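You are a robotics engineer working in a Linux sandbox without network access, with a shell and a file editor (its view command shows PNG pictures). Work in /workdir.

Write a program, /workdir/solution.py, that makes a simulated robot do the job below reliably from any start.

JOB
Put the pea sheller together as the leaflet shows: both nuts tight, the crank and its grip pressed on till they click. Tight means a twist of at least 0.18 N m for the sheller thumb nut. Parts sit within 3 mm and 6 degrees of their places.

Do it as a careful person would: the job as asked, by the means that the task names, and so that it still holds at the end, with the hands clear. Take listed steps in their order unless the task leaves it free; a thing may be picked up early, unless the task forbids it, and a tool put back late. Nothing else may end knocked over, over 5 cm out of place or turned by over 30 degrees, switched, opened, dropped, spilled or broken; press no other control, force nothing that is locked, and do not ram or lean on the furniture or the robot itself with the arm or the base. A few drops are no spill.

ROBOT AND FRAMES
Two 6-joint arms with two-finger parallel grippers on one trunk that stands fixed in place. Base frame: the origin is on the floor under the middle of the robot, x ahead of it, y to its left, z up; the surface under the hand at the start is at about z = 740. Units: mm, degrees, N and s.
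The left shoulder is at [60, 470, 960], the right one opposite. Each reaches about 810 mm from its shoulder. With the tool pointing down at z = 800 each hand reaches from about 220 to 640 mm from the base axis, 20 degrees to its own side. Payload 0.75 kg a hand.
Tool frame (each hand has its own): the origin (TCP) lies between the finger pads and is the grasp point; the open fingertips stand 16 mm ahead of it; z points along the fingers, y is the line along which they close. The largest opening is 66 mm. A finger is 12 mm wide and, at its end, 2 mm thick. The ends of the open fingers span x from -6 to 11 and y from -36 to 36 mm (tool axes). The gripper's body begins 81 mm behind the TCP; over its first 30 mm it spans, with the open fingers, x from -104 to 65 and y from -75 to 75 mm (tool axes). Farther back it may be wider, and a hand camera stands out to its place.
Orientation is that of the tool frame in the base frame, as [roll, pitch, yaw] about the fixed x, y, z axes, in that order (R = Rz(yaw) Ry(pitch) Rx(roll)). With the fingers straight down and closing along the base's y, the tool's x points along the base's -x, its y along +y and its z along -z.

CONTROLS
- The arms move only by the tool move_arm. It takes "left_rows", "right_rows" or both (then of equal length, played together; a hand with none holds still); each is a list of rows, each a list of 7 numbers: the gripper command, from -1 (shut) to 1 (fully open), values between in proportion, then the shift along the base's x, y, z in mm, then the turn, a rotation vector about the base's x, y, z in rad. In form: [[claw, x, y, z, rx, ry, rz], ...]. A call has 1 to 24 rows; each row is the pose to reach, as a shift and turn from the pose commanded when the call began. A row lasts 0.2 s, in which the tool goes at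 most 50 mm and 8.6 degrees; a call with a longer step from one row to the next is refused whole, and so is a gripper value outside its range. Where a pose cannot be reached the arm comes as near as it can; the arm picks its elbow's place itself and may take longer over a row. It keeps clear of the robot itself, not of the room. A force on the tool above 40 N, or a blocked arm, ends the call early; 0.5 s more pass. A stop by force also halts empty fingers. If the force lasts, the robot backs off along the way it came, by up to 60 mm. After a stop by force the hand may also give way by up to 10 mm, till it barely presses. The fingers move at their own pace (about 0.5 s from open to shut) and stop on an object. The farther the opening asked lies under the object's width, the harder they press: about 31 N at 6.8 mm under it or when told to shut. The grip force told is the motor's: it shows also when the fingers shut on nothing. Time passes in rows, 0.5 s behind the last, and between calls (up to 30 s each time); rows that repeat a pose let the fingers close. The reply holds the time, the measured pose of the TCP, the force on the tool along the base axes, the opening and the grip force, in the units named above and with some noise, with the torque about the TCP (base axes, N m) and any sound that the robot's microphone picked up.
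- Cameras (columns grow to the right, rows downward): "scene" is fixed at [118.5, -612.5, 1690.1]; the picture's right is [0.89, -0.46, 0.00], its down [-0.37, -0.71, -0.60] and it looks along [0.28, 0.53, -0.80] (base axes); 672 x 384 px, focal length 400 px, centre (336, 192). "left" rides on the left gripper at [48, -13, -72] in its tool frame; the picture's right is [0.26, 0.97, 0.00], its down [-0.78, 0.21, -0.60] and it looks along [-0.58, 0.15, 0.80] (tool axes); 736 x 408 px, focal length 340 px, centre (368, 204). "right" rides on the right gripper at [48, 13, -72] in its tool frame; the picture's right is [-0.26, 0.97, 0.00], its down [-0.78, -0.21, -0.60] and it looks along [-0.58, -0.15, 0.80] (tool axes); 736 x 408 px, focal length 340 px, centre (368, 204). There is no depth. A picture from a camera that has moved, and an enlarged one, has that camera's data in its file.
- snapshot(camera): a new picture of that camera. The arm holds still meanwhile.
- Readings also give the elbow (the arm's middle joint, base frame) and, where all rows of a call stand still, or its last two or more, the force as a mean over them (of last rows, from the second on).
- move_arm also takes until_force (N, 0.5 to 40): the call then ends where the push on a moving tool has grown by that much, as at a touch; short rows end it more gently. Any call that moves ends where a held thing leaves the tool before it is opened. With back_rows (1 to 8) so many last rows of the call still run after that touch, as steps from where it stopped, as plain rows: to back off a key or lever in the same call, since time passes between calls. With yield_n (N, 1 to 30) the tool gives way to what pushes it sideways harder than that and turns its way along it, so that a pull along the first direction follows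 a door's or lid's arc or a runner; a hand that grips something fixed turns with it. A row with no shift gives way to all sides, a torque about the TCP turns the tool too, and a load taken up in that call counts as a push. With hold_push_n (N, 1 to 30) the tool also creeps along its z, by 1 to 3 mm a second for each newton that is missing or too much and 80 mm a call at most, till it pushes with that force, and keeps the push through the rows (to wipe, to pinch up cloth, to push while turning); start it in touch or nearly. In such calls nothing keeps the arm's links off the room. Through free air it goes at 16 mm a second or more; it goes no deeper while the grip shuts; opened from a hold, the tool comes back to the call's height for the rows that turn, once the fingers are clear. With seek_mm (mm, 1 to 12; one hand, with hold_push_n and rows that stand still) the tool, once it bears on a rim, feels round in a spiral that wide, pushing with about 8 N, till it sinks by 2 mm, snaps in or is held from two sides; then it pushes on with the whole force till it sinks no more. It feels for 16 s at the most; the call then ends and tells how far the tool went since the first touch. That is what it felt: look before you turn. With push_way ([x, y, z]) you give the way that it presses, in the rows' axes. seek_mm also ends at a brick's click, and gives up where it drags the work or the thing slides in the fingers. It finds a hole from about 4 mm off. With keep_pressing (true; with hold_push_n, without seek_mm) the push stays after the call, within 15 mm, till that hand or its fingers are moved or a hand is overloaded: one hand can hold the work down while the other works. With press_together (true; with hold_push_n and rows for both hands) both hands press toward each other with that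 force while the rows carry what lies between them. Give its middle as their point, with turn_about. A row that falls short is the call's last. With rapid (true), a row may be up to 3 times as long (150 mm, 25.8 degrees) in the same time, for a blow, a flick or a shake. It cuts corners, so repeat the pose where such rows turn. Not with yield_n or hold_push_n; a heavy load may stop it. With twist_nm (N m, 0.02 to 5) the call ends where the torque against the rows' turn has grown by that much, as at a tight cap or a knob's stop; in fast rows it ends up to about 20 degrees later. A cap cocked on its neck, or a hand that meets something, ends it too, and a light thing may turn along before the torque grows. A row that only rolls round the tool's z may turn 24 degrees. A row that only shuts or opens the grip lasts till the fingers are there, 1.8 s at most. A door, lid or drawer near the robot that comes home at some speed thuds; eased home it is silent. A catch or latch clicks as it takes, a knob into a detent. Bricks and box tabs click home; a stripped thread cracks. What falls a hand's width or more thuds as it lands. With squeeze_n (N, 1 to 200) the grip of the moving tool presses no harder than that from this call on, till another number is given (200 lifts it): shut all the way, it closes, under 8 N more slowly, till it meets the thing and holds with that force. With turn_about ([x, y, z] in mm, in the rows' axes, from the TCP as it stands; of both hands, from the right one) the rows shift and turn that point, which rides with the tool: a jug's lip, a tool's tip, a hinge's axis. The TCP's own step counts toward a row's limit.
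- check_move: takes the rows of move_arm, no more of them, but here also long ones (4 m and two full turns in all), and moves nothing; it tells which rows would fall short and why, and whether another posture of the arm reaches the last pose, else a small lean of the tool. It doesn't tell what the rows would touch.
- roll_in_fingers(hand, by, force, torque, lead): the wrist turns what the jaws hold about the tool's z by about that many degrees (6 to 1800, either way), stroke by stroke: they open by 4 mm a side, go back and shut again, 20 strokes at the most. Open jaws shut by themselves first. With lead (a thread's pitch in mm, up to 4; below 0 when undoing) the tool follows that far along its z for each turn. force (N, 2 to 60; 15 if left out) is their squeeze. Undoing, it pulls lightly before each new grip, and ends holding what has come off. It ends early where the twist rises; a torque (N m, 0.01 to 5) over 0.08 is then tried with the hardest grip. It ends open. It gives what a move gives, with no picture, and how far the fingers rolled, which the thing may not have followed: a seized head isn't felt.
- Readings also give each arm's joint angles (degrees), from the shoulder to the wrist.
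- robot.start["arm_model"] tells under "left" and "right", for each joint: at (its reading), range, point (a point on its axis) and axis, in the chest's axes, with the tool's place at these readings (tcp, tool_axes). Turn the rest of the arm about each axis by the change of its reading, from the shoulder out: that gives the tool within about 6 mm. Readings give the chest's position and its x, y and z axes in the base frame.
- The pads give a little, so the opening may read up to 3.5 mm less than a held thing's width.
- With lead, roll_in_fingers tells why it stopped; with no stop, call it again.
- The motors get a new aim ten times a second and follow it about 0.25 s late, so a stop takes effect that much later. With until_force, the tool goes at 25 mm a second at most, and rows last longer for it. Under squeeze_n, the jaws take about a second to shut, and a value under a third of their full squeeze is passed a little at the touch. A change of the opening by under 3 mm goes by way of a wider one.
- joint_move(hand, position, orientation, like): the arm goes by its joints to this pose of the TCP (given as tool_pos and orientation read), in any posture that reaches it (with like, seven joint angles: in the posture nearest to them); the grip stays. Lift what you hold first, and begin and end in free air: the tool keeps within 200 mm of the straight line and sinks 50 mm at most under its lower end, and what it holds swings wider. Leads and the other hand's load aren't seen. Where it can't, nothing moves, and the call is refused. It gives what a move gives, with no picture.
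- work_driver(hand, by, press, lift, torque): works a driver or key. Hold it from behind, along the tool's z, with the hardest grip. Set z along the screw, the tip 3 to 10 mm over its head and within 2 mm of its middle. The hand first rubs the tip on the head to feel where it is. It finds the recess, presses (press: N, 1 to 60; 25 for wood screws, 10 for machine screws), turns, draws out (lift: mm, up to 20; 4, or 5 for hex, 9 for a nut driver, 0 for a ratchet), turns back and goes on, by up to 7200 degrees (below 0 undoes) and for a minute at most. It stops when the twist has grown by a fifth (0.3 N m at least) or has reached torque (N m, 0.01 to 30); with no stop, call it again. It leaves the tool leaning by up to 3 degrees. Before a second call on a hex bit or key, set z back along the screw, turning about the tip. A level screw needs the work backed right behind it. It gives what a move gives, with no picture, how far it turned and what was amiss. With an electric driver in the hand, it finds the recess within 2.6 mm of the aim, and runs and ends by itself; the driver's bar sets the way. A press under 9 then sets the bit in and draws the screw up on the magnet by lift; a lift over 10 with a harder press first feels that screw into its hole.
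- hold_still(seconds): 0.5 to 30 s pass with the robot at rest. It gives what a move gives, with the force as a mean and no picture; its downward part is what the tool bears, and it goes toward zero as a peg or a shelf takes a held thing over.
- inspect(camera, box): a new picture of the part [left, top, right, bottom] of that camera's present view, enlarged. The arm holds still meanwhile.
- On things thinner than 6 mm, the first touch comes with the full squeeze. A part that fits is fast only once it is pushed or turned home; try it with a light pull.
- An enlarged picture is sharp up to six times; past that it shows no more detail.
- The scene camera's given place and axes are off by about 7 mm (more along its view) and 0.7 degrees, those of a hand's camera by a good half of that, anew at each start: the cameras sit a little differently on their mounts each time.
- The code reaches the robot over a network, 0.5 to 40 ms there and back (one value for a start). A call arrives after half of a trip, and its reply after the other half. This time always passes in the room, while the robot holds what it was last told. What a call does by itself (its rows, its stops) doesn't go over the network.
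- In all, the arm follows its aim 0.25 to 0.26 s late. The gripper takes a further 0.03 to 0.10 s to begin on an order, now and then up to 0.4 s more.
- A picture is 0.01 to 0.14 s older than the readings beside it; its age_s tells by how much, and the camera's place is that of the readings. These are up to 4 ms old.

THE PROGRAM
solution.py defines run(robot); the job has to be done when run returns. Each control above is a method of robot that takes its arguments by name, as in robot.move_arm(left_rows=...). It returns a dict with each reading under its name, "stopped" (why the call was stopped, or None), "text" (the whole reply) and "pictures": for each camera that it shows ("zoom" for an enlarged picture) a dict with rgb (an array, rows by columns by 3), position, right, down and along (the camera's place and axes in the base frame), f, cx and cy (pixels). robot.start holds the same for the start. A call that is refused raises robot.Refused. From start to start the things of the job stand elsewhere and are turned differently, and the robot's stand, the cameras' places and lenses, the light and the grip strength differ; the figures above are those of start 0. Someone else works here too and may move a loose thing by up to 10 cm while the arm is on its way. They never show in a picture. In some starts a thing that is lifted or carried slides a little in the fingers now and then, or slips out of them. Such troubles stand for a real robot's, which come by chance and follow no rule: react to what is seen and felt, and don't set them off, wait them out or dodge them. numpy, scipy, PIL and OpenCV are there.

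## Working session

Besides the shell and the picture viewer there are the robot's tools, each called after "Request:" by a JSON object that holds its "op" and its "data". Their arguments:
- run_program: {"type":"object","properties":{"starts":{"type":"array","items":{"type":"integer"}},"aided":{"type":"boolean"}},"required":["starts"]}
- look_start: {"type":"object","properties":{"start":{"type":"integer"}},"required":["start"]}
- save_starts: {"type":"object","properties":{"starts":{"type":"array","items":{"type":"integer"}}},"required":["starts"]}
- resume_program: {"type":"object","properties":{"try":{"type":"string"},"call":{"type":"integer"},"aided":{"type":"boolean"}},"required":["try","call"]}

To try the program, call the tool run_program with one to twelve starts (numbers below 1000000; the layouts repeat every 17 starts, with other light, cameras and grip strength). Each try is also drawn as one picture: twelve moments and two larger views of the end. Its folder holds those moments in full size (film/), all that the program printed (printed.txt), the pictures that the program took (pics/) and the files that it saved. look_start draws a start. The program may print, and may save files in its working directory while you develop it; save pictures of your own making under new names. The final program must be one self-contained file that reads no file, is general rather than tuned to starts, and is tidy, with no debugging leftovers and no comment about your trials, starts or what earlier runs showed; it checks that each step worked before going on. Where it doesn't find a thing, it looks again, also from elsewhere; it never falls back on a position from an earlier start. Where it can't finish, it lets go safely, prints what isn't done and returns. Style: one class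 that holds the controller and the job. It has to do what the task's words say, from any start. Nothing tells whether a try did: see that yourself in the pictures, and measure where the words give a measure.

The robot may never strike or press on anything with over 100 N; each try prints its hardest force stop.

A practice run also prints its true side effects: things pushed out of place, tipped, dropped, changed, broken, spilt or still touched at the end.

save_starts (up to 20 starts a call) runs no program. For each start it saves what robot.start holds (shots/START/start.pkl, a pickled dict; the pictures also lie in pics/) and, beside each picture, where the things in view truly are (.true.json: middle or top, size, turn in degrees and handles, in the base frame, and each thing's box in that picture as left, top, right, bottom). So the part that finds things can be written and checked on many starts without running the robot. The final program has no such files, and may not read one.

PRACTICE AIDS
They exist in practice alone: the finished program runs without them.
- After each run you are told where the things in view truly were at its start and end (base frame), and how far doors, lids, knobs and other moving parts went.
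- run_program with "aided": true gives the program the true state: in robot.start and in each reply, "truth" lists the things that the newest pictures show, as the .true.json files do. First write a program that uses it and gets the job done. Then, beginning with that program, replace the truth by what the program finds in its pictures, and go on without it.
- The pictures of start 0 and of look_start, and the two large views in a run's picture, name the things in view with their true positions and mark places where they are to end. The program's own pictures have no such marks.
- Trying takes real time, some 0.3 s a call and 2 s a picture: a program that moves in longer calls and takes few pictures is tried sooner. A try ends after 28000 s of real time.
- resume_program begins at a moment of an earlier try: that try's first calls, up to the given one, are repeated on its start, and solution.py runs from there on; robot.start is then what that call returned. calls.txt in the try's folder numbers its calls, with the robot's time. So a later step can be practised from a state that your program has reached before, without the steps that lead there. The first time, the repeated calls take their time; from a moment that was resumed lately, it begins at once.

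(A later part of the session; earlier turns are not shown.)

```bash
cd /workdir && cat dev/dbg.py dev/full.py dev/e13.py dev/off.py dev/sh.py dev/sub.py build.py
```

```text
import pickle, time, traceback, sys
np.set_printoptions(precision=1,suppress=True,linewidth=200)
OUT=open('o.txt','w')
TRUTHS=[]
class G: calls=0; job=None; truth=None
def log(*a): print(*[round(float(x),2) if isinstance(x,(float,np.floating)) else x for x in a],file=OUT,flush=True)
DEG=np.array([57.3,57.3,57.3,1,1,1])
class Counted:
    def __init__(s,r): s.r=r; s.start=r.start; s.Refused=r.Refused
    def __getattr__(s,n):
        f=getattr(s.r,n)
        def g(**k):
            G.calls+=1; r=f(**k)
            if r.get('truth') and r.get('pictures'): G.truth=r['truth']; TRUTHS.append((G.calls,r['truth']))
            return r
        return g
def light(v): return dict(pic=dict(rgb=cv2.imencode('.jpg',v.rgb,[cv2.IMWRITE_JPEG_QUALITY,95,cv2.IMWRITE_JPEG_SAMPLING_FACTOR,cv2.IMWRITE_JPEG_SAMPLING_FACTOR_444])[1],f=v.f,cx=v.middle[0]+.5,cy=v.middle[1]+.5),camera=v.camera,tool=v.fingers[0][1],wood=v.wood)
MOVES=[]; SHOTS=[]
def wrap(name,after=None,before=None):
    f=getattr(PeaSheller,name)
    def g(self,*a,**k):
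        x=before(self,*a,**k) if before else None
        r=f(self,*a,**k)
        if after: after(self,r,x,*a,**k)
        return r
    setattr(PeaSheller,name,g)
def now(j): return '[%d %.0fs]'%(G.calls,j.reply['t'])
def tilt(T): return round(angle(T[:3,2],Z),1)
def _f(j,r,x,arm,path,pace=1.0,free=True,**o): MOVES.append(dict(h=arm.name,q0=x[0],a0=x[1],sag=x[2],path=np.atleast_2d(path)[-2:],q1=arm.joints,a1=arm.aim.copy(),off=arm.offsets,free=free,load=arm.load.kind.name if arm.load else None,force=arm.force,t=j.reply['t'],call=G.calls))
wrap('follow',_f,lambda j,arm,*a,**k:(arm.joints,arm.aim.copy(),arm.sag.copy()))
def _l(j,v,x,arm,point=None,field=None):
    fr=sys._getframe(2); by=[]
    while fr and len(by)<3:
        if fr.f_code.co_name not in ('g','close_up'): by.append(fr.f_code.co_name)
        fr=fr.f_back
    v.index=len(SHOTS); SHOTS.append(dict(light(v),h=arm.name,point=point,width=arm.width,t=j.reply['t'],call=G.calls,by=by,q=arm.told_joints,frame=j.frame,fits=[],hold=arm.hold,load=arm.load.kind.name if arm.load else None))
wrap('look',_l)
_fit=View.fit
NAMES={id(k.shape):k.name for k in KIT+[FRAME]}
def fit(self,shape,place,*a,**k):
    r=_fit(self,shape,place,*a,**k); G.fit=r; G.view=getattr(self,'index',None)
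    if G.view is not None and G.view<len(SHOTS) and id(shape) in NAMES: SHOTS[G.view]['fits'].append((NAMES[id(shape)],place,r.pose,r.score,r.length))
    return r
View.fit=fit
def hook(name,fmt,before=None):
    if hasattr(PeaSheller,name): wrap(name,lambda j,r,x,*a,**k:log(now(j),name,*fmt(j,r,x,*a,**k)),before)
hook('prepare',lambda j,r,x,th,**k:(th.kind.name,r.arm.name,'at',th.centre,'moved',th.centre-x,'tilt',tilt(th.pose),'m',th.merit,'w',r.grasp.width,'way',r.grasp.tool[:3,2],'spot',None if r.spot is None else r.spot[:3,3],'v',len(SHOTS)-1),lambda j,th,**k:th.centre)
hook('pick',lambda j,r,x,th,p:('width',p.arm.width,'fit',G.fit.score,G.fit.length,th.centre-x,'hold-nom',offset(inv(p.arm.hold),inv(inv(p.tool)@G.pose0))*DEG),lambda j,th,p:(setattr(G,'pose0',th.pose),th.centre)[1])
def _gd(j,arm,x):
    pad=pose((3.5,0,10)); return offset(pad,arm.hold@inv(x)@pad)*DEG
hook('gauge',lambda j,r,x,arm:(r.score,round(r.length),'d',_gd(j,arm,x),'w',arm.width,'v',len(SHOTS)-1),lambda j,arm:arm.hold)
wrap('sight_frame',lambda j,r,x,arm,*a,**k:log(now(j),'  sight',G.fit.score,round(G.fit.length),None if r is None else (offset(x,r)*DEG),'v',len(SHOTS)-1) if 'leaflet' in j.furniture else None,lambda j,*a,**k:j.frame)
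if 0: hook('push',lambda j,r,x,arm,tool,way,most:('short',r,'err',(arm.tool-tool)[:3,3]@j.frame[:3,:3],offset(tool,arm.tool)[:3]*57.3,'F',arm.force,'calls',G.calls-x),lambda j,*a:G.calls)
wrap('settle',lambda j,r,x,arm,tool,spot=(0,0,10),*a,**k:log(now(j),'  settle',r,(apply(arm.tool,spot)-apply(tool,spot))@j.frame[:3,:3],offset(tool,arm.tool)[:3]*57.3,'n',G.calls-x) if arm.load or not r else None,lambda j,*a,**k:G.calls)
def true_of(j,seat):
    T=G.truth
    if not T: return ''
    T=T.get('things',T) if isinstance(T,dict) else T
    fr=[t for c,x in TRUTHS for t in (x.get('things',x) if isinstance(x,dict) else x) if t['name']=='sheller frame']
    if not fr: return ''
    fr=fr[-1]; F=pose(np.array(fr['centre'])-(0,0,82.5),turn(Z,fr['yaw']))
    want=apply(seat.place,seat.kind.shape.centre); key=seat.kind.name.split()
    c=[(np.linalg.norm(apply(inv(F),t['centre'])-want),t) for t in T if all(k in t['name'] for k in key)]
    if not c: return 'none'
    t=min(c,key=lambda p:p[0])[1]
    return 'TRUE %s yaw %d tilt %d %s'%(apply(inv(F),t['centre'])-want,wrapped(t['yaw']-fr['yaw']),t['tilt'],{k:v for k,v in t.items() if k not in('name','centre','size','yaw','tilt','foot_top_z','box')} or '')
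hook('misfit',lambda j,r,x,arm,seat:(seat.kind.name,r[0].score,round(r[0].length),r[1]*DEG,true_of(j,seat),'v',len(SHOTS)-1))
hook('tow',lambda j,r,x,fr,p:(len(p),'from',x[:3,3],heading(x[:3,0]),'goal',fr[-1][:3,3],heading(fr[-1][:3,0]),'got',j.frame[:3,3],heading(j.frame[:3,0])),lambda j,*a:j.frame)
def _c(j,r,x,control,**k):
    extra=[l for l in r['text'].split('\n') if not l.startswith(('left_','right_','chest','t:','truth')) and 'joints allow' not in l and 'stops so far' not in l and 'torque grew' not in l]
    if extra: log(now(j),'!!',control,str(extra)[:200])
wrap('call',_c)
def _r(j,s):
    log(now(j),'SETBACK',s,'v',len(SHOTS)-1,[f.name for f in traceback.extract_tb(s.__traceback__) if f.name not in('g',)]); G.press=None; mark(j,'setback')
wrap('recover',before=_r)
_route=PeaSheller.route
def route(j,arm,goal,*a,**k):
    try: return _route(j,arm,goal,*a,**k)
    except Setback:
        log(now(j),'ROUTE',arm.name,list(arm.joints.round(2)),list(goal.round(2)),j.clearance(arm,[arm.joints,goal])); mark(j,'route'); raise
PeaSheller.route=route
wrap('install',before=lambda j,seat:mark(j,seat.kind.name))
wrap('site_frame',before=lambda j:(mark(j,'surveyed'),log('missing',[k.name for k in j.missing()])))
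wrap('leave',before=lambda j:mark(j,'leave'))
hook('feed',lambda j,r,x,arm,tool,way,stages:(r,(arm.tool-tool)[:3,3]@j.frame[:3,:3],offset(tool,arm.tool)[:3]*57.3,'calls',G.calls-x),lambda j,*a:G.calls)
_roll=PeaSheller.roll
hook('roll',lambda j,r,x,arm,deg,*a,**k:(round(deg),r,'J6',arm.joints[5],'at',apply(inv(j.frame),arm.tool[:3,3]),'tilt',180-tilt(arm.tool),'F',arm.force,'M',j.reply[arm.name+'_moment'],'w',arm.width,j.reply[arm.name+'_finger_force']) if deg>0 else ('back',arm.joints[5],apply(inv(j.frame),arm.tool[:3,3])))
hook('sight_crank',lambda j,r,x,arm,seen:(r.score,r.length,'pin at',j.steps[10][0].place[:3,3],offset(seen@j.steps[9][0].place,r.pose)*DEG,'v',len(SHOTS)-1))
def _p(j,r,x,arm,path,pace=1.0,free=True,**o):
    if getattr(G,'press',None) is not None: log(now(j),'   pressing',(arm.tool-G.press)[:3,3]@j.frame[:3,:3],offset(G.press,arm.tool)[:3]*57.3,'F',arm.force@j.frame[:3,:3],'w',arm.width)
wrap('follow',_p)
wrap('press_home',lambda j,*a:setattr(G,'press',None),lambda j,arm,seat,tool:setattr(G,'press',tool))
def dump(name,x): pickle.dump(x,open(name+".pkl","wb"))
SHAPES=dict(BOARD=BOARD,BOARD_RIM=BOARD_RIM,CRADLES=CRADLES,LEAFLET=LEAFLET)
def freeze(j):
    seats=[s for st in j.steps for s in st]
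    th=[dict(name=t.kind.name,pose=t.pose,cov=t.covariance,merit=t.merit,support=t.support,sightings=t.sightings,seat=seats.index(t.seat) if t.seat else None,view=getattr(t.view,'index',None),pic=light(t.view) if t.view is not None and t.seat is None else None) for t in j.things]
    arms=[{k:(j.things.index(v) if k=='load' and v is not None else v) for k,v in vars(a).items()} for a in j.arms]
    furn={k:(next((n for n,x in SHAPES.items() if x is s),None) or [p.corners for p in s.solids],T) for k,(s,T) in j.furniture.items()}
    rest={k:v for k,v in vars(j).items() if k not in('robot','arms','things','furniture','steps','reply','mishaps')}
    return dict(places=[s.place for s in seats],done=[s.done for s in seats],things=th,arms=arms,furn=furn,rest=rest,calls=G.calls,t=j.reply['t'],start={k:(v if k!='pictures' else {n:dict(p,rgb=cv2.imencode('.png',p['rgb'])[1]) for n,p in v.items() if n!='scene'}) for k,v in j.robot.start.items() if k!='truth'} if G.first else None)
def unshot(s):
    p=dict(s['pic']); p['rgb']=cv2.imdecode(p['rgb'],1); v=View(p,s['camera'],s['wood']); v.fingers=[(finger_shape(round(s.get('width',66),1)),s['tool'])]; return v
def thaw(robot,st,start):
    reply=robot.start; robot.start=dict(start,pictures={n:dict(p,rgb=cv2.imdecode(p['rgb'],1)) for n,p in start['pictures'].items()})
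    j=PeaSheller(robot); vars(j).update(st['rest']); K={k.name:k for k in KIT}; seats=[s for x in j.steps for s in x]
    for t in st['things']:
        th=Thing(K[t['name']],t['pose'],t['cov'],unshot(t['pic']) if t['pic'] else None,t['merit'],t['support']); th.sightings=t['sightings']; j.things.append(th)
        if t['seat'] is not None: th.seat=seats[t['seat']]; th.seat.thing=th
    for a,d in zip(j.arms,st['arms']):
        vars(a).update(d); a.told_joints=d['told_joints']; a.load=None if d['load'] is None else j.things[d['load']]
    j.furniture={k:(SHAPES[s] if isinstance(s,str) else Shape([Piece(c,[(c[0],c[1])]) for c in s],100),T) for k,(s,T) in st['furn'].items()}
    j.furniture['stand']=PeaSheller(robot).furniture['stand']; j.mishaps=[]
    for s,p in zip(seats,st.get('places',())): s.place=p
    for s,d in zip(seats,st.get('done',[s.thing is not None for s in seats])): s.done=d
    j.reply=dict(reply,t=st['t']); G.calls=st['calls']; return j
G.first=True; STATES={}
def mark(j,name):
    st=freeze(j)
    if G.first: STATES['start']=st['start']; G.first=False
    STATES[G.calls]=dict(st,name=name,start=None); log('=====',now(j),name,'cpu %.0f wall %.0f'%(time.process_time()-G.c0,time.time()-G.t0))
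def begin(robot,resume=None):
    G.t0,G.c0=time.time(),time.process_time(); robot=Counted(robot)
    if resume:
        S=pickle.load(open('/workdir/runs/%s/states.pkl'%resume[0],'rb')); G.job=thaw(robot,S[resume[1]],S['start']); STATES['start']=S['start']; G.first=False
    else: G.job=PeaSheller(robot)
    return G.job
def finish(j):
    mark(j,'end'); dump('shots',SHOTS); dump('moves',MOVES); dump('states',STATES); dump('truths',TRUTHS)
def run(robot):
    j=begin(robot)
    try: j.work()
    except Exception: log(traceback.format_exc()); print('CRASH')
    finish(j)
RESUME=('021_start0',599)
def run(robot):
    j=begin(robot,RESUME)
    try:
        for seat in (j.steps[9][0],j.steps[10][0],j.steps[8][1]):
            if seat.kind is NUT: j.things.remove(max((t for t in j.things if t.kind is NUT),key=lambda t:t.pose[2,2]))
            mark(j,seat.kind.name); j.install(seat)
    except Exception: log(traceback.format_exc())
    finish(j)
exec(open('/workdir/dev/vis.py').read())
_d=open('/workdir/dev/dbg.py').read()
class G: calls=0; first=False
SHAPES=dict(BOARD=BOARD,BOARD_RIM=BOARD_RIM,CRADLES=CRADLES,LEAFLET=LEAFLET)
exec(_d[_d.index('def unshot'):_d.index('G.first=True; STATES')])
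class R0: start={'t':0}
def state(run,call=None):
    S=load('/workdir/runs/'+run,'states')
    if call is None: print({k:v['name'] for k,v in S.items() if k!='start'}); call=max(k for k in S if k!='start')
    return thaw(R0(),S[call],S['start'])
def tilt(T): return round(angle(T[:3,2],Z),1)
# usage: sh.py run idx... ; draws last fit (red) and its start (green)
exec(open('/workdir/dev/vis.py').read())
KINDS['frame']=FRAME
ims=[]; args=sys.argv[1:]; sc=float(os.environ.get('SC',0.6)); nc=int(os.environ.get('NC',3))
for a in args:
    if not a.lstrip('-').isdigit(): S=load('runs/'+a,'shots'); continue
    s=S[int(a)]; v=shot(s); items=[]; txt='%s %s'%(a,s['by'][0])
    if s['fits'] and not os.environ.get('RAW'):
        n,p0,p1,score,l=max(s['fits'],key=lambda f:f[3]); items=[(KINDS[n].shape,p1)]; txt+=' %s %.2f'%(n,score)
    ims.append(draw(v,items,sc=sc,txt=txt))
sheet(ims,nc)
def sub(p,*pairs):
    p='/workdir/'+p; s=open(p).read()
    for a,b in pairs:
        assert a in s,(p,a); s=s.replace(a,b)
    open(p,'w').write(s)
def cut(p,a,b,new):
    p='/workdir/'+p; s=open(p).read(); i=s.index(a); k=s.index(b,i+1) if b else len(s); open(p,'w').write(s[:i]+new+s[k:])
import sys,glob
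src=''.join(open(f).read() for f in sorted(glob.glob('/workdir/src/*.py')))
for f in sys.argv[1:]: src+='\n\n'+open(f).read()
open('/workdir/solution.py','w').write(src); compile(src,'s','exec'); print(src.count('\n'),'lines')
```

```bash
cd /workdir && cat src/c_view.py; cat dev/vis.py; cat dev/stat.py
```

```text
# ---------------------------------------------------------------- pictures

PAINTS = [("wood", 0.05, 0.02), ("wood", -0.05, 0.01), ("grey", -0.15, -0.22), ("gold", 0.13, 0.36), ("gold", 0.03, 0.62),
          ("red", 0.63, -0.12), ("blue", -0.46, -0.45), ("green", -0.6, 0.1), ("cloth", 0.45, 0.2), ("cloth", -0.5, -0.22)]


def chroma(rgb):
    """Log ratios of red to green and of green to blue, which shadows hardly change."""
    logs = np.log(cv2.GaussianBlur(np.asarray(rgb, np.float32), (0, 0), 0.7) + 5)
    return logs[..., :2] - logs[..., 1:]


def wood_colour(rgb):
    colours = chroma(rgb)
    return np.median(colours[(colours > (0.06, 0.15)).all(2) & (np.mean(rgb, 2) > 50)], axis=0)


class Fit:
    """A fitted pose, what the picture tells about it, and what share of how much edge agreed."""

    def __init__(self, place, information=None, score=0.0, length=0.0):
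        self.pose, self.score, self.length = place, score, length
        self.information = np.zeros((6, 6)) if information is None else information


class View:
    """One picture with the pose of its camera; finds shapes in it by their edges."""

    def __init__(self, picture, camera, wood=(0.17, 0.31)):
        self.rgb, self.wood = np.asarray(picture["rgb"]), np.float32(wood)
        self.f, self.middle = picture["f"], np.array([picture["cx"], picture["cy"]]) - 0.5
        self.camera = camera
        self.size = np.array(self.rgb.shape[1::-1])
        self.fingers = []
        self._levels = {}

    def tone(self):
        """Log brightness and two stretched colour differences, so that shadows count for little."""
        r, g, b = np.log(self.rgb.astype(np.float32) + 12).transpose(2, 0, 1)
        return cv2.GaussianBlur(np.dstack([(r + g + b) / 3, 1.5 * (r - g), 1.5 * (g - b)]), (0, 0), 0.8)

    def labels(self):
        """For each pixel, the nearest of the PAINTS; wood looks paler where it is brightly lit."""
        u, v = (chroma(self.rgb) - self.wood).transpose(2, 0, 1)
        glare = np.clip((self.rgb[..., 0] - np.float32(190)) / 40, 0, 1.2)
        return np.argmin([(u - a + (name == "wood") * 0.04 * glare) ** 2 + (v - b + (name == "wood") * 0.1 * glare) ** 2
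                          for name, a, b in PAINTS], axis=0).astype(np.uint8)

    def painted(self, paints):
        return np.array([name in paints for name, _, _ in PAINTS])[self.labels]

    @property
    def eye(self):
        return self.camera[:3, 3]

    def project(self, points):
        p = apply(inv(self.camera), points)
        return self.middle + self.f * p[..., :2] / np.maximum(p[..., 2:], 1)

    def ray(self, pixel):
        return unit(self.camera[:3, :3] @ np.r_[(np.asarray(pixel) - self.middle) / self.f, 1])

    def on_level(self, pixel, height):
        ray = self.ray(pixel)
        return self.eye + ray * (height - self.eye[2]) / min(ray[2], -0.05)

    def depth(self, points):
        return (points - self.eye) @ self.camera[:3, 2]

    def scale(self, point):
        """Pixels to the millimetre at a point."""
        return self.f / max(self.depth(point), 20)

    def unhidden(self, points, others, fingers=True):
        seen = np.ones(len(points), bool)
        for bodies, grow in ((others, -0.15), (self.fingers if fingers else (), 0.4)):
            for shape, place in bodies:
                back = inv(place)
                seen[seen] = ~shape.hides(apply(back, self.eye), apply(back, points[seen]), grow)
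        return seen

    def visible(self, shape, place, others=(), most=700, fingers=True):
        """The edge samples of a shape that the picture should show, and the length they stand for."""
        eye = apply(inv(place), self.eye)
        points, tangents, trust = shape.edges(eye)
        pixels = self.project(apply(place, points))
        keep = np.flatnonzero(((pixels > 3) & (pixels < self.size - 4)).all(1))
        stride = 1 + len(keep) // (3 * most)
        keep = keep[::stride]
        keep = keep[~shape.hides(eye, points[keep])]
        keep = keep[self.unhidden(apply(place, points[keep]), others, fingers)]
        keep = keep[np.abs((unit(points[keep] - eye) * tangents[keep]).sum(1)) < 0.98]
        length = trust[keep].sum() * stride * shape.step
        keep = keep[::1 + len(keep) // most]
        return points[keep], tangents[keep], trust[keep], length

    def normals(self, place, points, tangents):
        pixels = self.project(apply(place, points))
        along = unit(self.project(apply(place, points + 0.1 * tangents)) - pixels)
        return pixels, np.c_[-along[:, 1], along[:, 0]]

    def jacobian(self, place, points, normals):
        """How far each edge moves across itself, in pixels, for a twist of the shape."""
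        local = inv(self.camera) @ place
        p = apply(local, points)
        pull = np.c_[normals, -(normals * p[:, :2]).sum(1) / p[:, 2]] * (self.f / p[:, 2:]) @ local[:3, :3]
        return np.c_[np.cross(points, pull), pull]

    def across(self, pixels, normals, reach, expected):
        """Distance along each normal to the likeliest edge in the picture, and its strength."""
        steps = np.arange(-reach - 2, reach + 3, dtype=np.float32)
        line = pixels[:, None] + steps[None, :, None] * normals[:, None]
        along = np.c_[normals[:, 1], -normals[:, 0]][:, None]
        tones = sum(cv2.remap(self.tone, (line + k * along).astype(np.float32), None, cv2.INTER_LINEAR,
                              borderMode=cv2.BORDER_REPLICATE) for k in (-1.5, 0, 1.5)) / 3
        slope = np.linalg.norm(tones[:, 2:] - tones[:, :-2], axis=2)
        left, mid, right = slope[:, :-2], slope[:, 1:-1], slope[:, 2:]
        strength = np.where((mid >= left) & (mid > right), mid ** 2 / (mid ** 2 + 0.09 ** 2), 0)
        best = (strength * np.exp(-0.5 * (steps[2:-2] / expected) ** 2)).argmax(1)
        row = np.arange(len(best))
        a, b, c = left[row, best], mid[row, best], right[row, best]
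        fine = np.clip(0.5 * (a - c) / np.minimum(a - 2 * b + c, -1e-6), -0.5, 0.5)
        return best - reach + fine, strength[row, best]

    def _oriented(self, level):
        """Edge strength in eight directions, in the picture shrunk level times."""
        if level not in self._levels:
            tone = cv2.resize(self.tone, None, fx=1 / level, fy=1 / level, interpolation=cv2.INTER_AREA)
            gx, gy = (cv2.Sobel(tone, cv2.CV_32F, *d) / 4 for d in ((1, 0), (0, 1)))
            xx, yy, xy = (gx * gx).sum(2), (gy * gy).sum(2), (gx * gy).sum(2)
            energy = xx + yy + 0.1 ** 2
            maps = []
            for a in np.arange(8) * np.pi / 8:
                part = np.maximum((xx - yy) * np.cos(2 * a) + 2 * xy * np.sin(2 * a), 0) / energy
                maps.append(cv2.GaussianBlur(part * part, (0, 0), 0.7))
            self._levels[level] = np.array(maps)
        return self._levels[level]

    def slide(self, shape, place, reach, others=(), most=250, fingers=True):
        """Shifts a shape across the picture, by up to reach mm, to where its edges agree best."""
        centre = apply(place, shape.centre)
        scale = self.scale(centre)
        level = int(np.clip(round(min(reach * scale / 14, shape.radius * scale / 14)), 1, 6))
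        points, tangents, trust, _ = self.visible(shape, place, others, most, fingers)
        if len(points) < 8:
            return place, 0.0
        pixels, normals = self.normals(place, points, tangents)
        maps, n = self._oriented(level), int(np.ceil(reach * scale / level))
        spots = np.round((pixels + 0.5) / level - 0.5).astype(int)
        bins = np.round(np.arctan2(normals[:, 1], normals[:, 0]) * 8 / np.pi).astype(int) % 8
        span = np.arange(-n, n + 1)
        rows = np.clip(spots[:, 1, None] + span, 0, maps.shape[1] - 1)
        columns = np.clip(spots[:, 0, None] + span, 0, maps.shape[2] - 1)
        votes = np.tensordot(trust / trust.sum(), maps[bins[:, None, None], rows[:, :, None], columns[:, None]], 1)
        votes *= 1 - 0.1 * (span[:, None] ** 2 + span ** 2) / n ** 2
        row, column = np.unravel_index(votes.argmax(), votes.shape)
        return self.moved(place, centre, level * np.array([span[column], span[row]])), float(votes.max())

    def moved(self, place, centre, pixels):
        """A pose shifted across the picture by that many pixels."""
        seen = self.eye + self.ray(self.project(centre) + pixels) * np.linalg.norm(centre - self.eye)
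        return shifted(place, seen - centre)

    def outline(self, bodies, corner=(0, 0), zoom=1.0, size=None, above=-np.inf):
        """The pixels that bodies cover with what they have above a height, in the picture or in a scaled part of it."""
        mask = np.zeros(self.size[::-1] if size is None else size, np.uint8)
        for shape, place in bodies:
            points, cuts = apply(place, shape.corners), shape.cuts
            if self.depth(points).min() < 5 or points[:, 2].min() < above:
                pieces = [clipped(piece, self.depth(piece) - 5) for piece in np.split(points, cuts)]
                pieces = [clipped(piece, piece[:, 2] - max(above, 0)) for piece in pieces]
                points, cuts = np.vstack(pieces), np.cumsum([len(piece) for piece in pieces])
            pixels = np.clip((self.project(points) - corner) * zoom * 16, -1e7, 1e7).astype(np.int32)
            for piece in filter(len, np.split(pixels, cuts)):
                cv2.fillConvexPoly(mask, cv2.convexHull(piece), 1, shift=4)
        return mask

    def covered(self, bodies, margin=2, above=-np.inf):
        """The pixels taken by the fingers and by those bodies."""
        return cv2.dilate(self.outline([*self.fingers, *bodies], above=above), np.ones((2 * margin + 1,) * 2)) > 0

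    def evidence(self, paints, bodies=(), level=-np.inf):
        """1 where the picture shows those paints and -1 where it doesn't.

        It is 0 where a body may hide a part that lies at that level, or may be taken for it."""
        alike = [body for body in bodies if body[0].paint == paints[0]]
        unsure = self.covered(bodies, above=level) | self.covered(alike)
        return np.where(unsure, 0, 2 * self.painted(paints).astype(np.float32) - 1)

    def match(self, shape, places, evidence, reach=0.0, fineness=20):
        """Shifts poses that share a centre to where their outlines suit the evidence; gives them with scores."""
        centre = apply(places[0], shape.centre)
        middle = self.project(centre)
        extent = max(np.abs(self.project(apply(place, shape.corners)) - middle).max() for place in places[::1 + len(places) // 40])
        zoom = min(1.0, 1.2 * fineness / extent)
        half, slack = int(1.1 * extent * zoom) + 4, int(reach * self.scale(centre) * zoom)
        warp = np.c_[zoom * np.eye(2), half + slack - zoom * middle]
        patch = cv2.warpAffine(cv2.blur(evidence, (int(1 / zoom) | 1,) * 2), warp, (2 * (half + slack) + 1,) * 2)
        result = []
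        for place in places:
            inside = self.outline([(shape, place)], middle - half / zoom, zoom, (2 * half + 1,) * 2).astype(np.float32)
            around = cv2.dilate(inside, np.ones((1 + 2 * (fineness // 10),) * 2)) - inside
            scores = cv2.matchTemplate(patch, inside / max(inside.sum(), 1) - around / max(around.sum(), 1), cv2.TM_CCORR)
            _, best, _, spot = cv2.minMaxLoc(scores)
            result.append((best / 2, place, (np.array(spot) - slack) / zoom))
        result.sort(key=lambda entry: -entry[0])
        return [(score, self.moved(place, centre, pixels)) for score, place, pixels in result[:40]]

    def blobs(self, bodies, height, amid_wood=True):
        """Patches of paint apart from the bodies, the larger first: paint, place at that height, extent in mm."""
        hidden, wood = self.covered(bodies, 3), self.painted(["wood"])
        hidden[[0, 1, -2, -1]] = hidden[:, [0, 1, -2, -1]] = True
        result = []
        for paint in ("green", "red", "blue", "gold", "grey"):
            mask = cv2.morphologyEx((self.painted([paint]) & ~hidden).astype(np.uint8), cv2.MORPH_OPEN, np.ones((3, 3)))
            _, labels, stats, middles = cv2.connectedComponentsWithStats(mask)
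            for k in sorted(np.flatnonzero(stats[1:, 4] > 30) + 1, key=lambda k: -stats[k, 4]):
                point = self.on_level(middles[k], height)
                scale = self.scale(point)
                around = (cv2.dilate((labels == k).astype(np.uint8), np.ones((9, 9))) > 0) & (labels != k)
                if stats[k, 4] > 70 * scale ** 2 and (
                        not amid_wood or hidden[around].mean() < 0.4 and wood[around & ~hidden].mean() > 0.35):
                    result.append((paint, point, max(stats[k, 2:4]) / scale))
        return result

    def shows(self, points, others=(), margin=15):
        """Which of the points lie well inside the picture with nothing in front of them."""
        pixels = self.project(points)
        return ((pixels > margin) & (pixels < self.size - margin)).all(1) & self.unhidden(points, others)

    def fit(self, shape, place, covariance, others=(), prior=None, reach=2.5, rounds=9, fingers=True):
        """Refines a pose whose edges lie within reach mm; covariance tells how sure the prior is.

        The shape may grow a little, so that an error in its size isn't taken for depth."""
        prior = place if prior is None else prior
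        stiffness = np.diag(np.r_[np.zeros(6), shape.size_doubt ** -2])
        stiffness[:6, :6] = np.linalg.inv(covariance)
        scale = self.scale(apply(place, shape.centre))
        noise, growth = np.hypot(0.5, 0.12 * scale), 0.0
        widths = np.geomspace(max(reach * scale / 2, 2 * noise), 1.5 * noise, rounds)
        for k, width in enumerate(widths):
            if k % 3 == 0:
                nominal, tangents, trust, length = self.visible(shape, place, others, fingers=fingers)
                if len(nominal) < 10:
                    return Fit(place)
            points = nominal + growth * (nominal - shape.centre)
            pixels, normals = self.normals(place, points, tangents)
            gaps, strength = self.across(pixels, normals, int(2.5 * width) + 1, 1.3 * width)
            jacobian = self.jacobian(place, points, normals)
            jacobian = np.c_[jacobian, (jacobian[:, 3:] * (nominal - shape.centre)).sum(1)]
            pull, change = np.r_[offset(place, prior), -growth], np.zeros(7)
            share = min(1.0, 40 / len(points)) / noise ** 2
            for _ in range(3):
                weights = trust * strength / (1 + ((gaps - jacobian @ change) / width) ** 2) ** 2
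                information = share * (jacobian.T * weights) @ jacobian
                change = np.linalg.solve(information + stiffness, share * jacobian.T @ (weights * gaps) + stiffness @ pull)
            place, growth = nudge(place, change[:6]), growth + change[6]
        agree = strength * np.exp(-0.5 * ((gaps - jacobian @ change) / (1.5 * noise)) ** 2)
        information = information - np.outer(information[6], information[6]) / (information + stiffness)[6, 6]
        return Fit(place, information[:6, :6], float(trust @ agree / trust.sum()), length)
import os; os.environ['OMP_NUM_THREADS']='1'
import pickle,sys,json,glob,time
for _f in sorted(glob.glob('/workdir/src/*.py'))[:1]: pass
exec(compile(''.join(open(f).read() for f in sorted(glob.glob('/workdir/src/*.py'))),'/workdir/solution.py','exec'))
np.set_printoptions(precision=2,suppress=True,linewidth=170)
from PIL import Image
def campose(p): return pose(p['position'],orthonormal(np.array([p['right'],p['down'],p['along']]).T))
def mkview(p): return View(p,campose(p))
def draw(v,items,others=(),sc=1,flip=True,crop=None,txt=None,gain=1):
    im=cv2.resize(np.clip(v.rgb*float(gain),0,255).astype(np.uint8),None,fx=sc,fy=sc,interpolation=cv2.INTER_CUBIC if sc>=1 else cv2.INTER_AREA).copy()
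    cols=[(255,0,0),(0,255,0),(255,255,0),(255,0,255),(0,255,255)]
    for k,(s,T) in enumerate(items):
        P,t,w,_=v.visible(s,T,[o for o in list(others)+list(items) if o[1] is not T],most=5000,fingers=False)
        for u in v.project(apply(T,P)): cv2.circle(im,tuple((((u+.5)*sc-.5)*16).astype(int)),12,cols[k%5],-1,cv2.LINE_AA,4)
    if crop is not None:
        s,T=items[0]; c=(v.project(apply(T,s.centre))*sc).astype(int); im=cv2.getRectSubPix(im,crop,(float(np.clip(c[0],crop[0]/2,max(crop[0]/2,im.shape[1]-crop[0]/2))),float(np.clip(c[1],crop[1]/2,max(crop[1]/2,im.shape[0]-crop[1]/2)))))
    if flip: im=im[::-1,::-1].copy()
    if txt: cv2.putText(im,txt,(3,14),0,0.5,(255,255,255),1,cv2.LINE_AA)
    return im
def sheet(ims,nc,out='/workdir/v/a.png'):
    h=max(i.shape[0] for i in ims); w=max(i.shape[1] for i in ims)
    M=np.zeros((h*((len(ims)+nc-1)//nc),w*nc,3),np.uint8)
    for k,i in enumerate(ims): M[k//nc*h:k//nc*h+i.shape[0],k%nc*w:k%nc*w+i.shape[1]]=i
    Image.fromarray(M).save(out)
class FakeRobot:
    def __init__(s,n): s.start=pickle.load(open(f'/workdir/shots/{n}/start.pkl','rb'))
KINDS={k.name:k for k in KIT}
def shot(s):
    p=dict(s['pic'])
    if p['rgb'].ndim<3: p['rgb']=cv2.imdecode(p['rgb'],1)
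    v=View(p,s['camera'],s.get('wood',(.17,.31))); v.fingers=[(finger_shape(round(s.get('width',66),1)),s['tool'])]; return v
def load(d,n): return pickle.load(open(f'{d}/{n}.pkl','rb'))
exec(open('/workdir/dev/truth.py').read().split('if __name__')[0])
import re,glob,sys,collections
D=collections.defaultdict(lambda:[0,0,[]]); 
for f in sorted(sum((glob.glob('/workdir/runs/%s_start*/o.txt'%r) for r in sys.argv[1:]),[])):
    kind=None; L=open(f).read().split('\n'); first=True
    for i,l in enumerate(L):
        m=re.match(r'===== \[.*?\] (.*) cpu',l)
        if m and m[1] not in('setback','route'): kind=m[1]; first=True
        if '] feed ' in l and first:
            first=False; D[kind][0]+=1
            if 'False' in l:
                D[kind][1]+=1; g=next((x for x in L[i:] if 'gauge' in x),'')
                D[kind][2].append(f.split('/')[-2].replace('_start',':')+' '+l.split('False')[1].split('] [')[0]+'] '+g.split('gauge')[-1][:52])
for k,(n,b,w) in D.items():
    print(k,n,b)
    for x in w: print('     ',x)
```

```bash
cd /workdir && for s in 32 38 41 33; do echo "#### $s"; grep -n "SETBACK\|!!" runs/028_start$s/o.txt | cut -c1-220; done
```

```text
#### 32
171:[752 923s] SETBACK the fingers met something on the way to the thumb nut v 278 ['install', 'fit_part', 'pick']
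176:[765 938s] SETBACK the fingers met something on the way to the thumb nut v 281 ['install', 'fit_part', 'pick']
180:[775 950s] !! move_arm ['stopped in row 5 (left hand): the force on the tool passed its limit at 42 N (the readings are from after the stop); the commanded pose is now the measured one']
181:[775 950s] SETBACK the arm was stopped: stopped in row 5 (left hand): the force on the tool passed its limit at 42 N (the readings are from after the stop); the commanded pose is now the measured one v 284 ['install'
228:[932 1168s] !! move_arm ['heard: snap']
243:[966 1202s] !! move_arm ['heard: snap']
#### 38
22:[249 284s] SETBACK as it is held, the white pea catcher can't be set down there v 141 ['install', 'fit_part', 'mount', 'insert', 'bring']
46:[333 386s] SETBACK the fingers met something on the way to the yellow hull catcher v 158 ['install', 'fit_part', 'pick']
164:[690 840s] !! move_arm ['stopped in row 7 (right hand): the held thing left the tool; the commanded pose is now the measured one']
165:[690 840s] SETBACK the arm was stopped: stopped in row 7 (right hand): the held thing left the tool; the commanded pose is now the measured one v 241 ['install', 'fit_part', 'mount', 'insert', 'bring', 'travel', 'fol
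275:[1075 1355s] !! move_arm ['heard: snap']
290:[1107 1390s] !! move_arm ['heard: snap']
#### 41
160:[695 894s] SETBACK the frame isn't where it was v 211 ['install', 'verify', 'misfit', 'check_frame']
220:[915 1212s] SETBACK something lies where the crank was to go v 231 ['install', 'fit_part', 'put_down']
230:[943 1248s] SETBACK as it is held, the crank can't be set down there v 238 ['install', 'fit_part', 'put_down', 'bring']
256:[1031 1377s] !! move_arm ['heard: snap']
277:[1093 1462s] !! move_arm ['heard: snap']
#### 33
146:[650 845s] SETBACK the fingers met something on the way to the bridge v 235 ['install', 'fit_part', 'pick']
227:[938 1238s] !! move_arm ['heard: snap']
242:[971 1272s] !! move_arm ['heard: snap']
```

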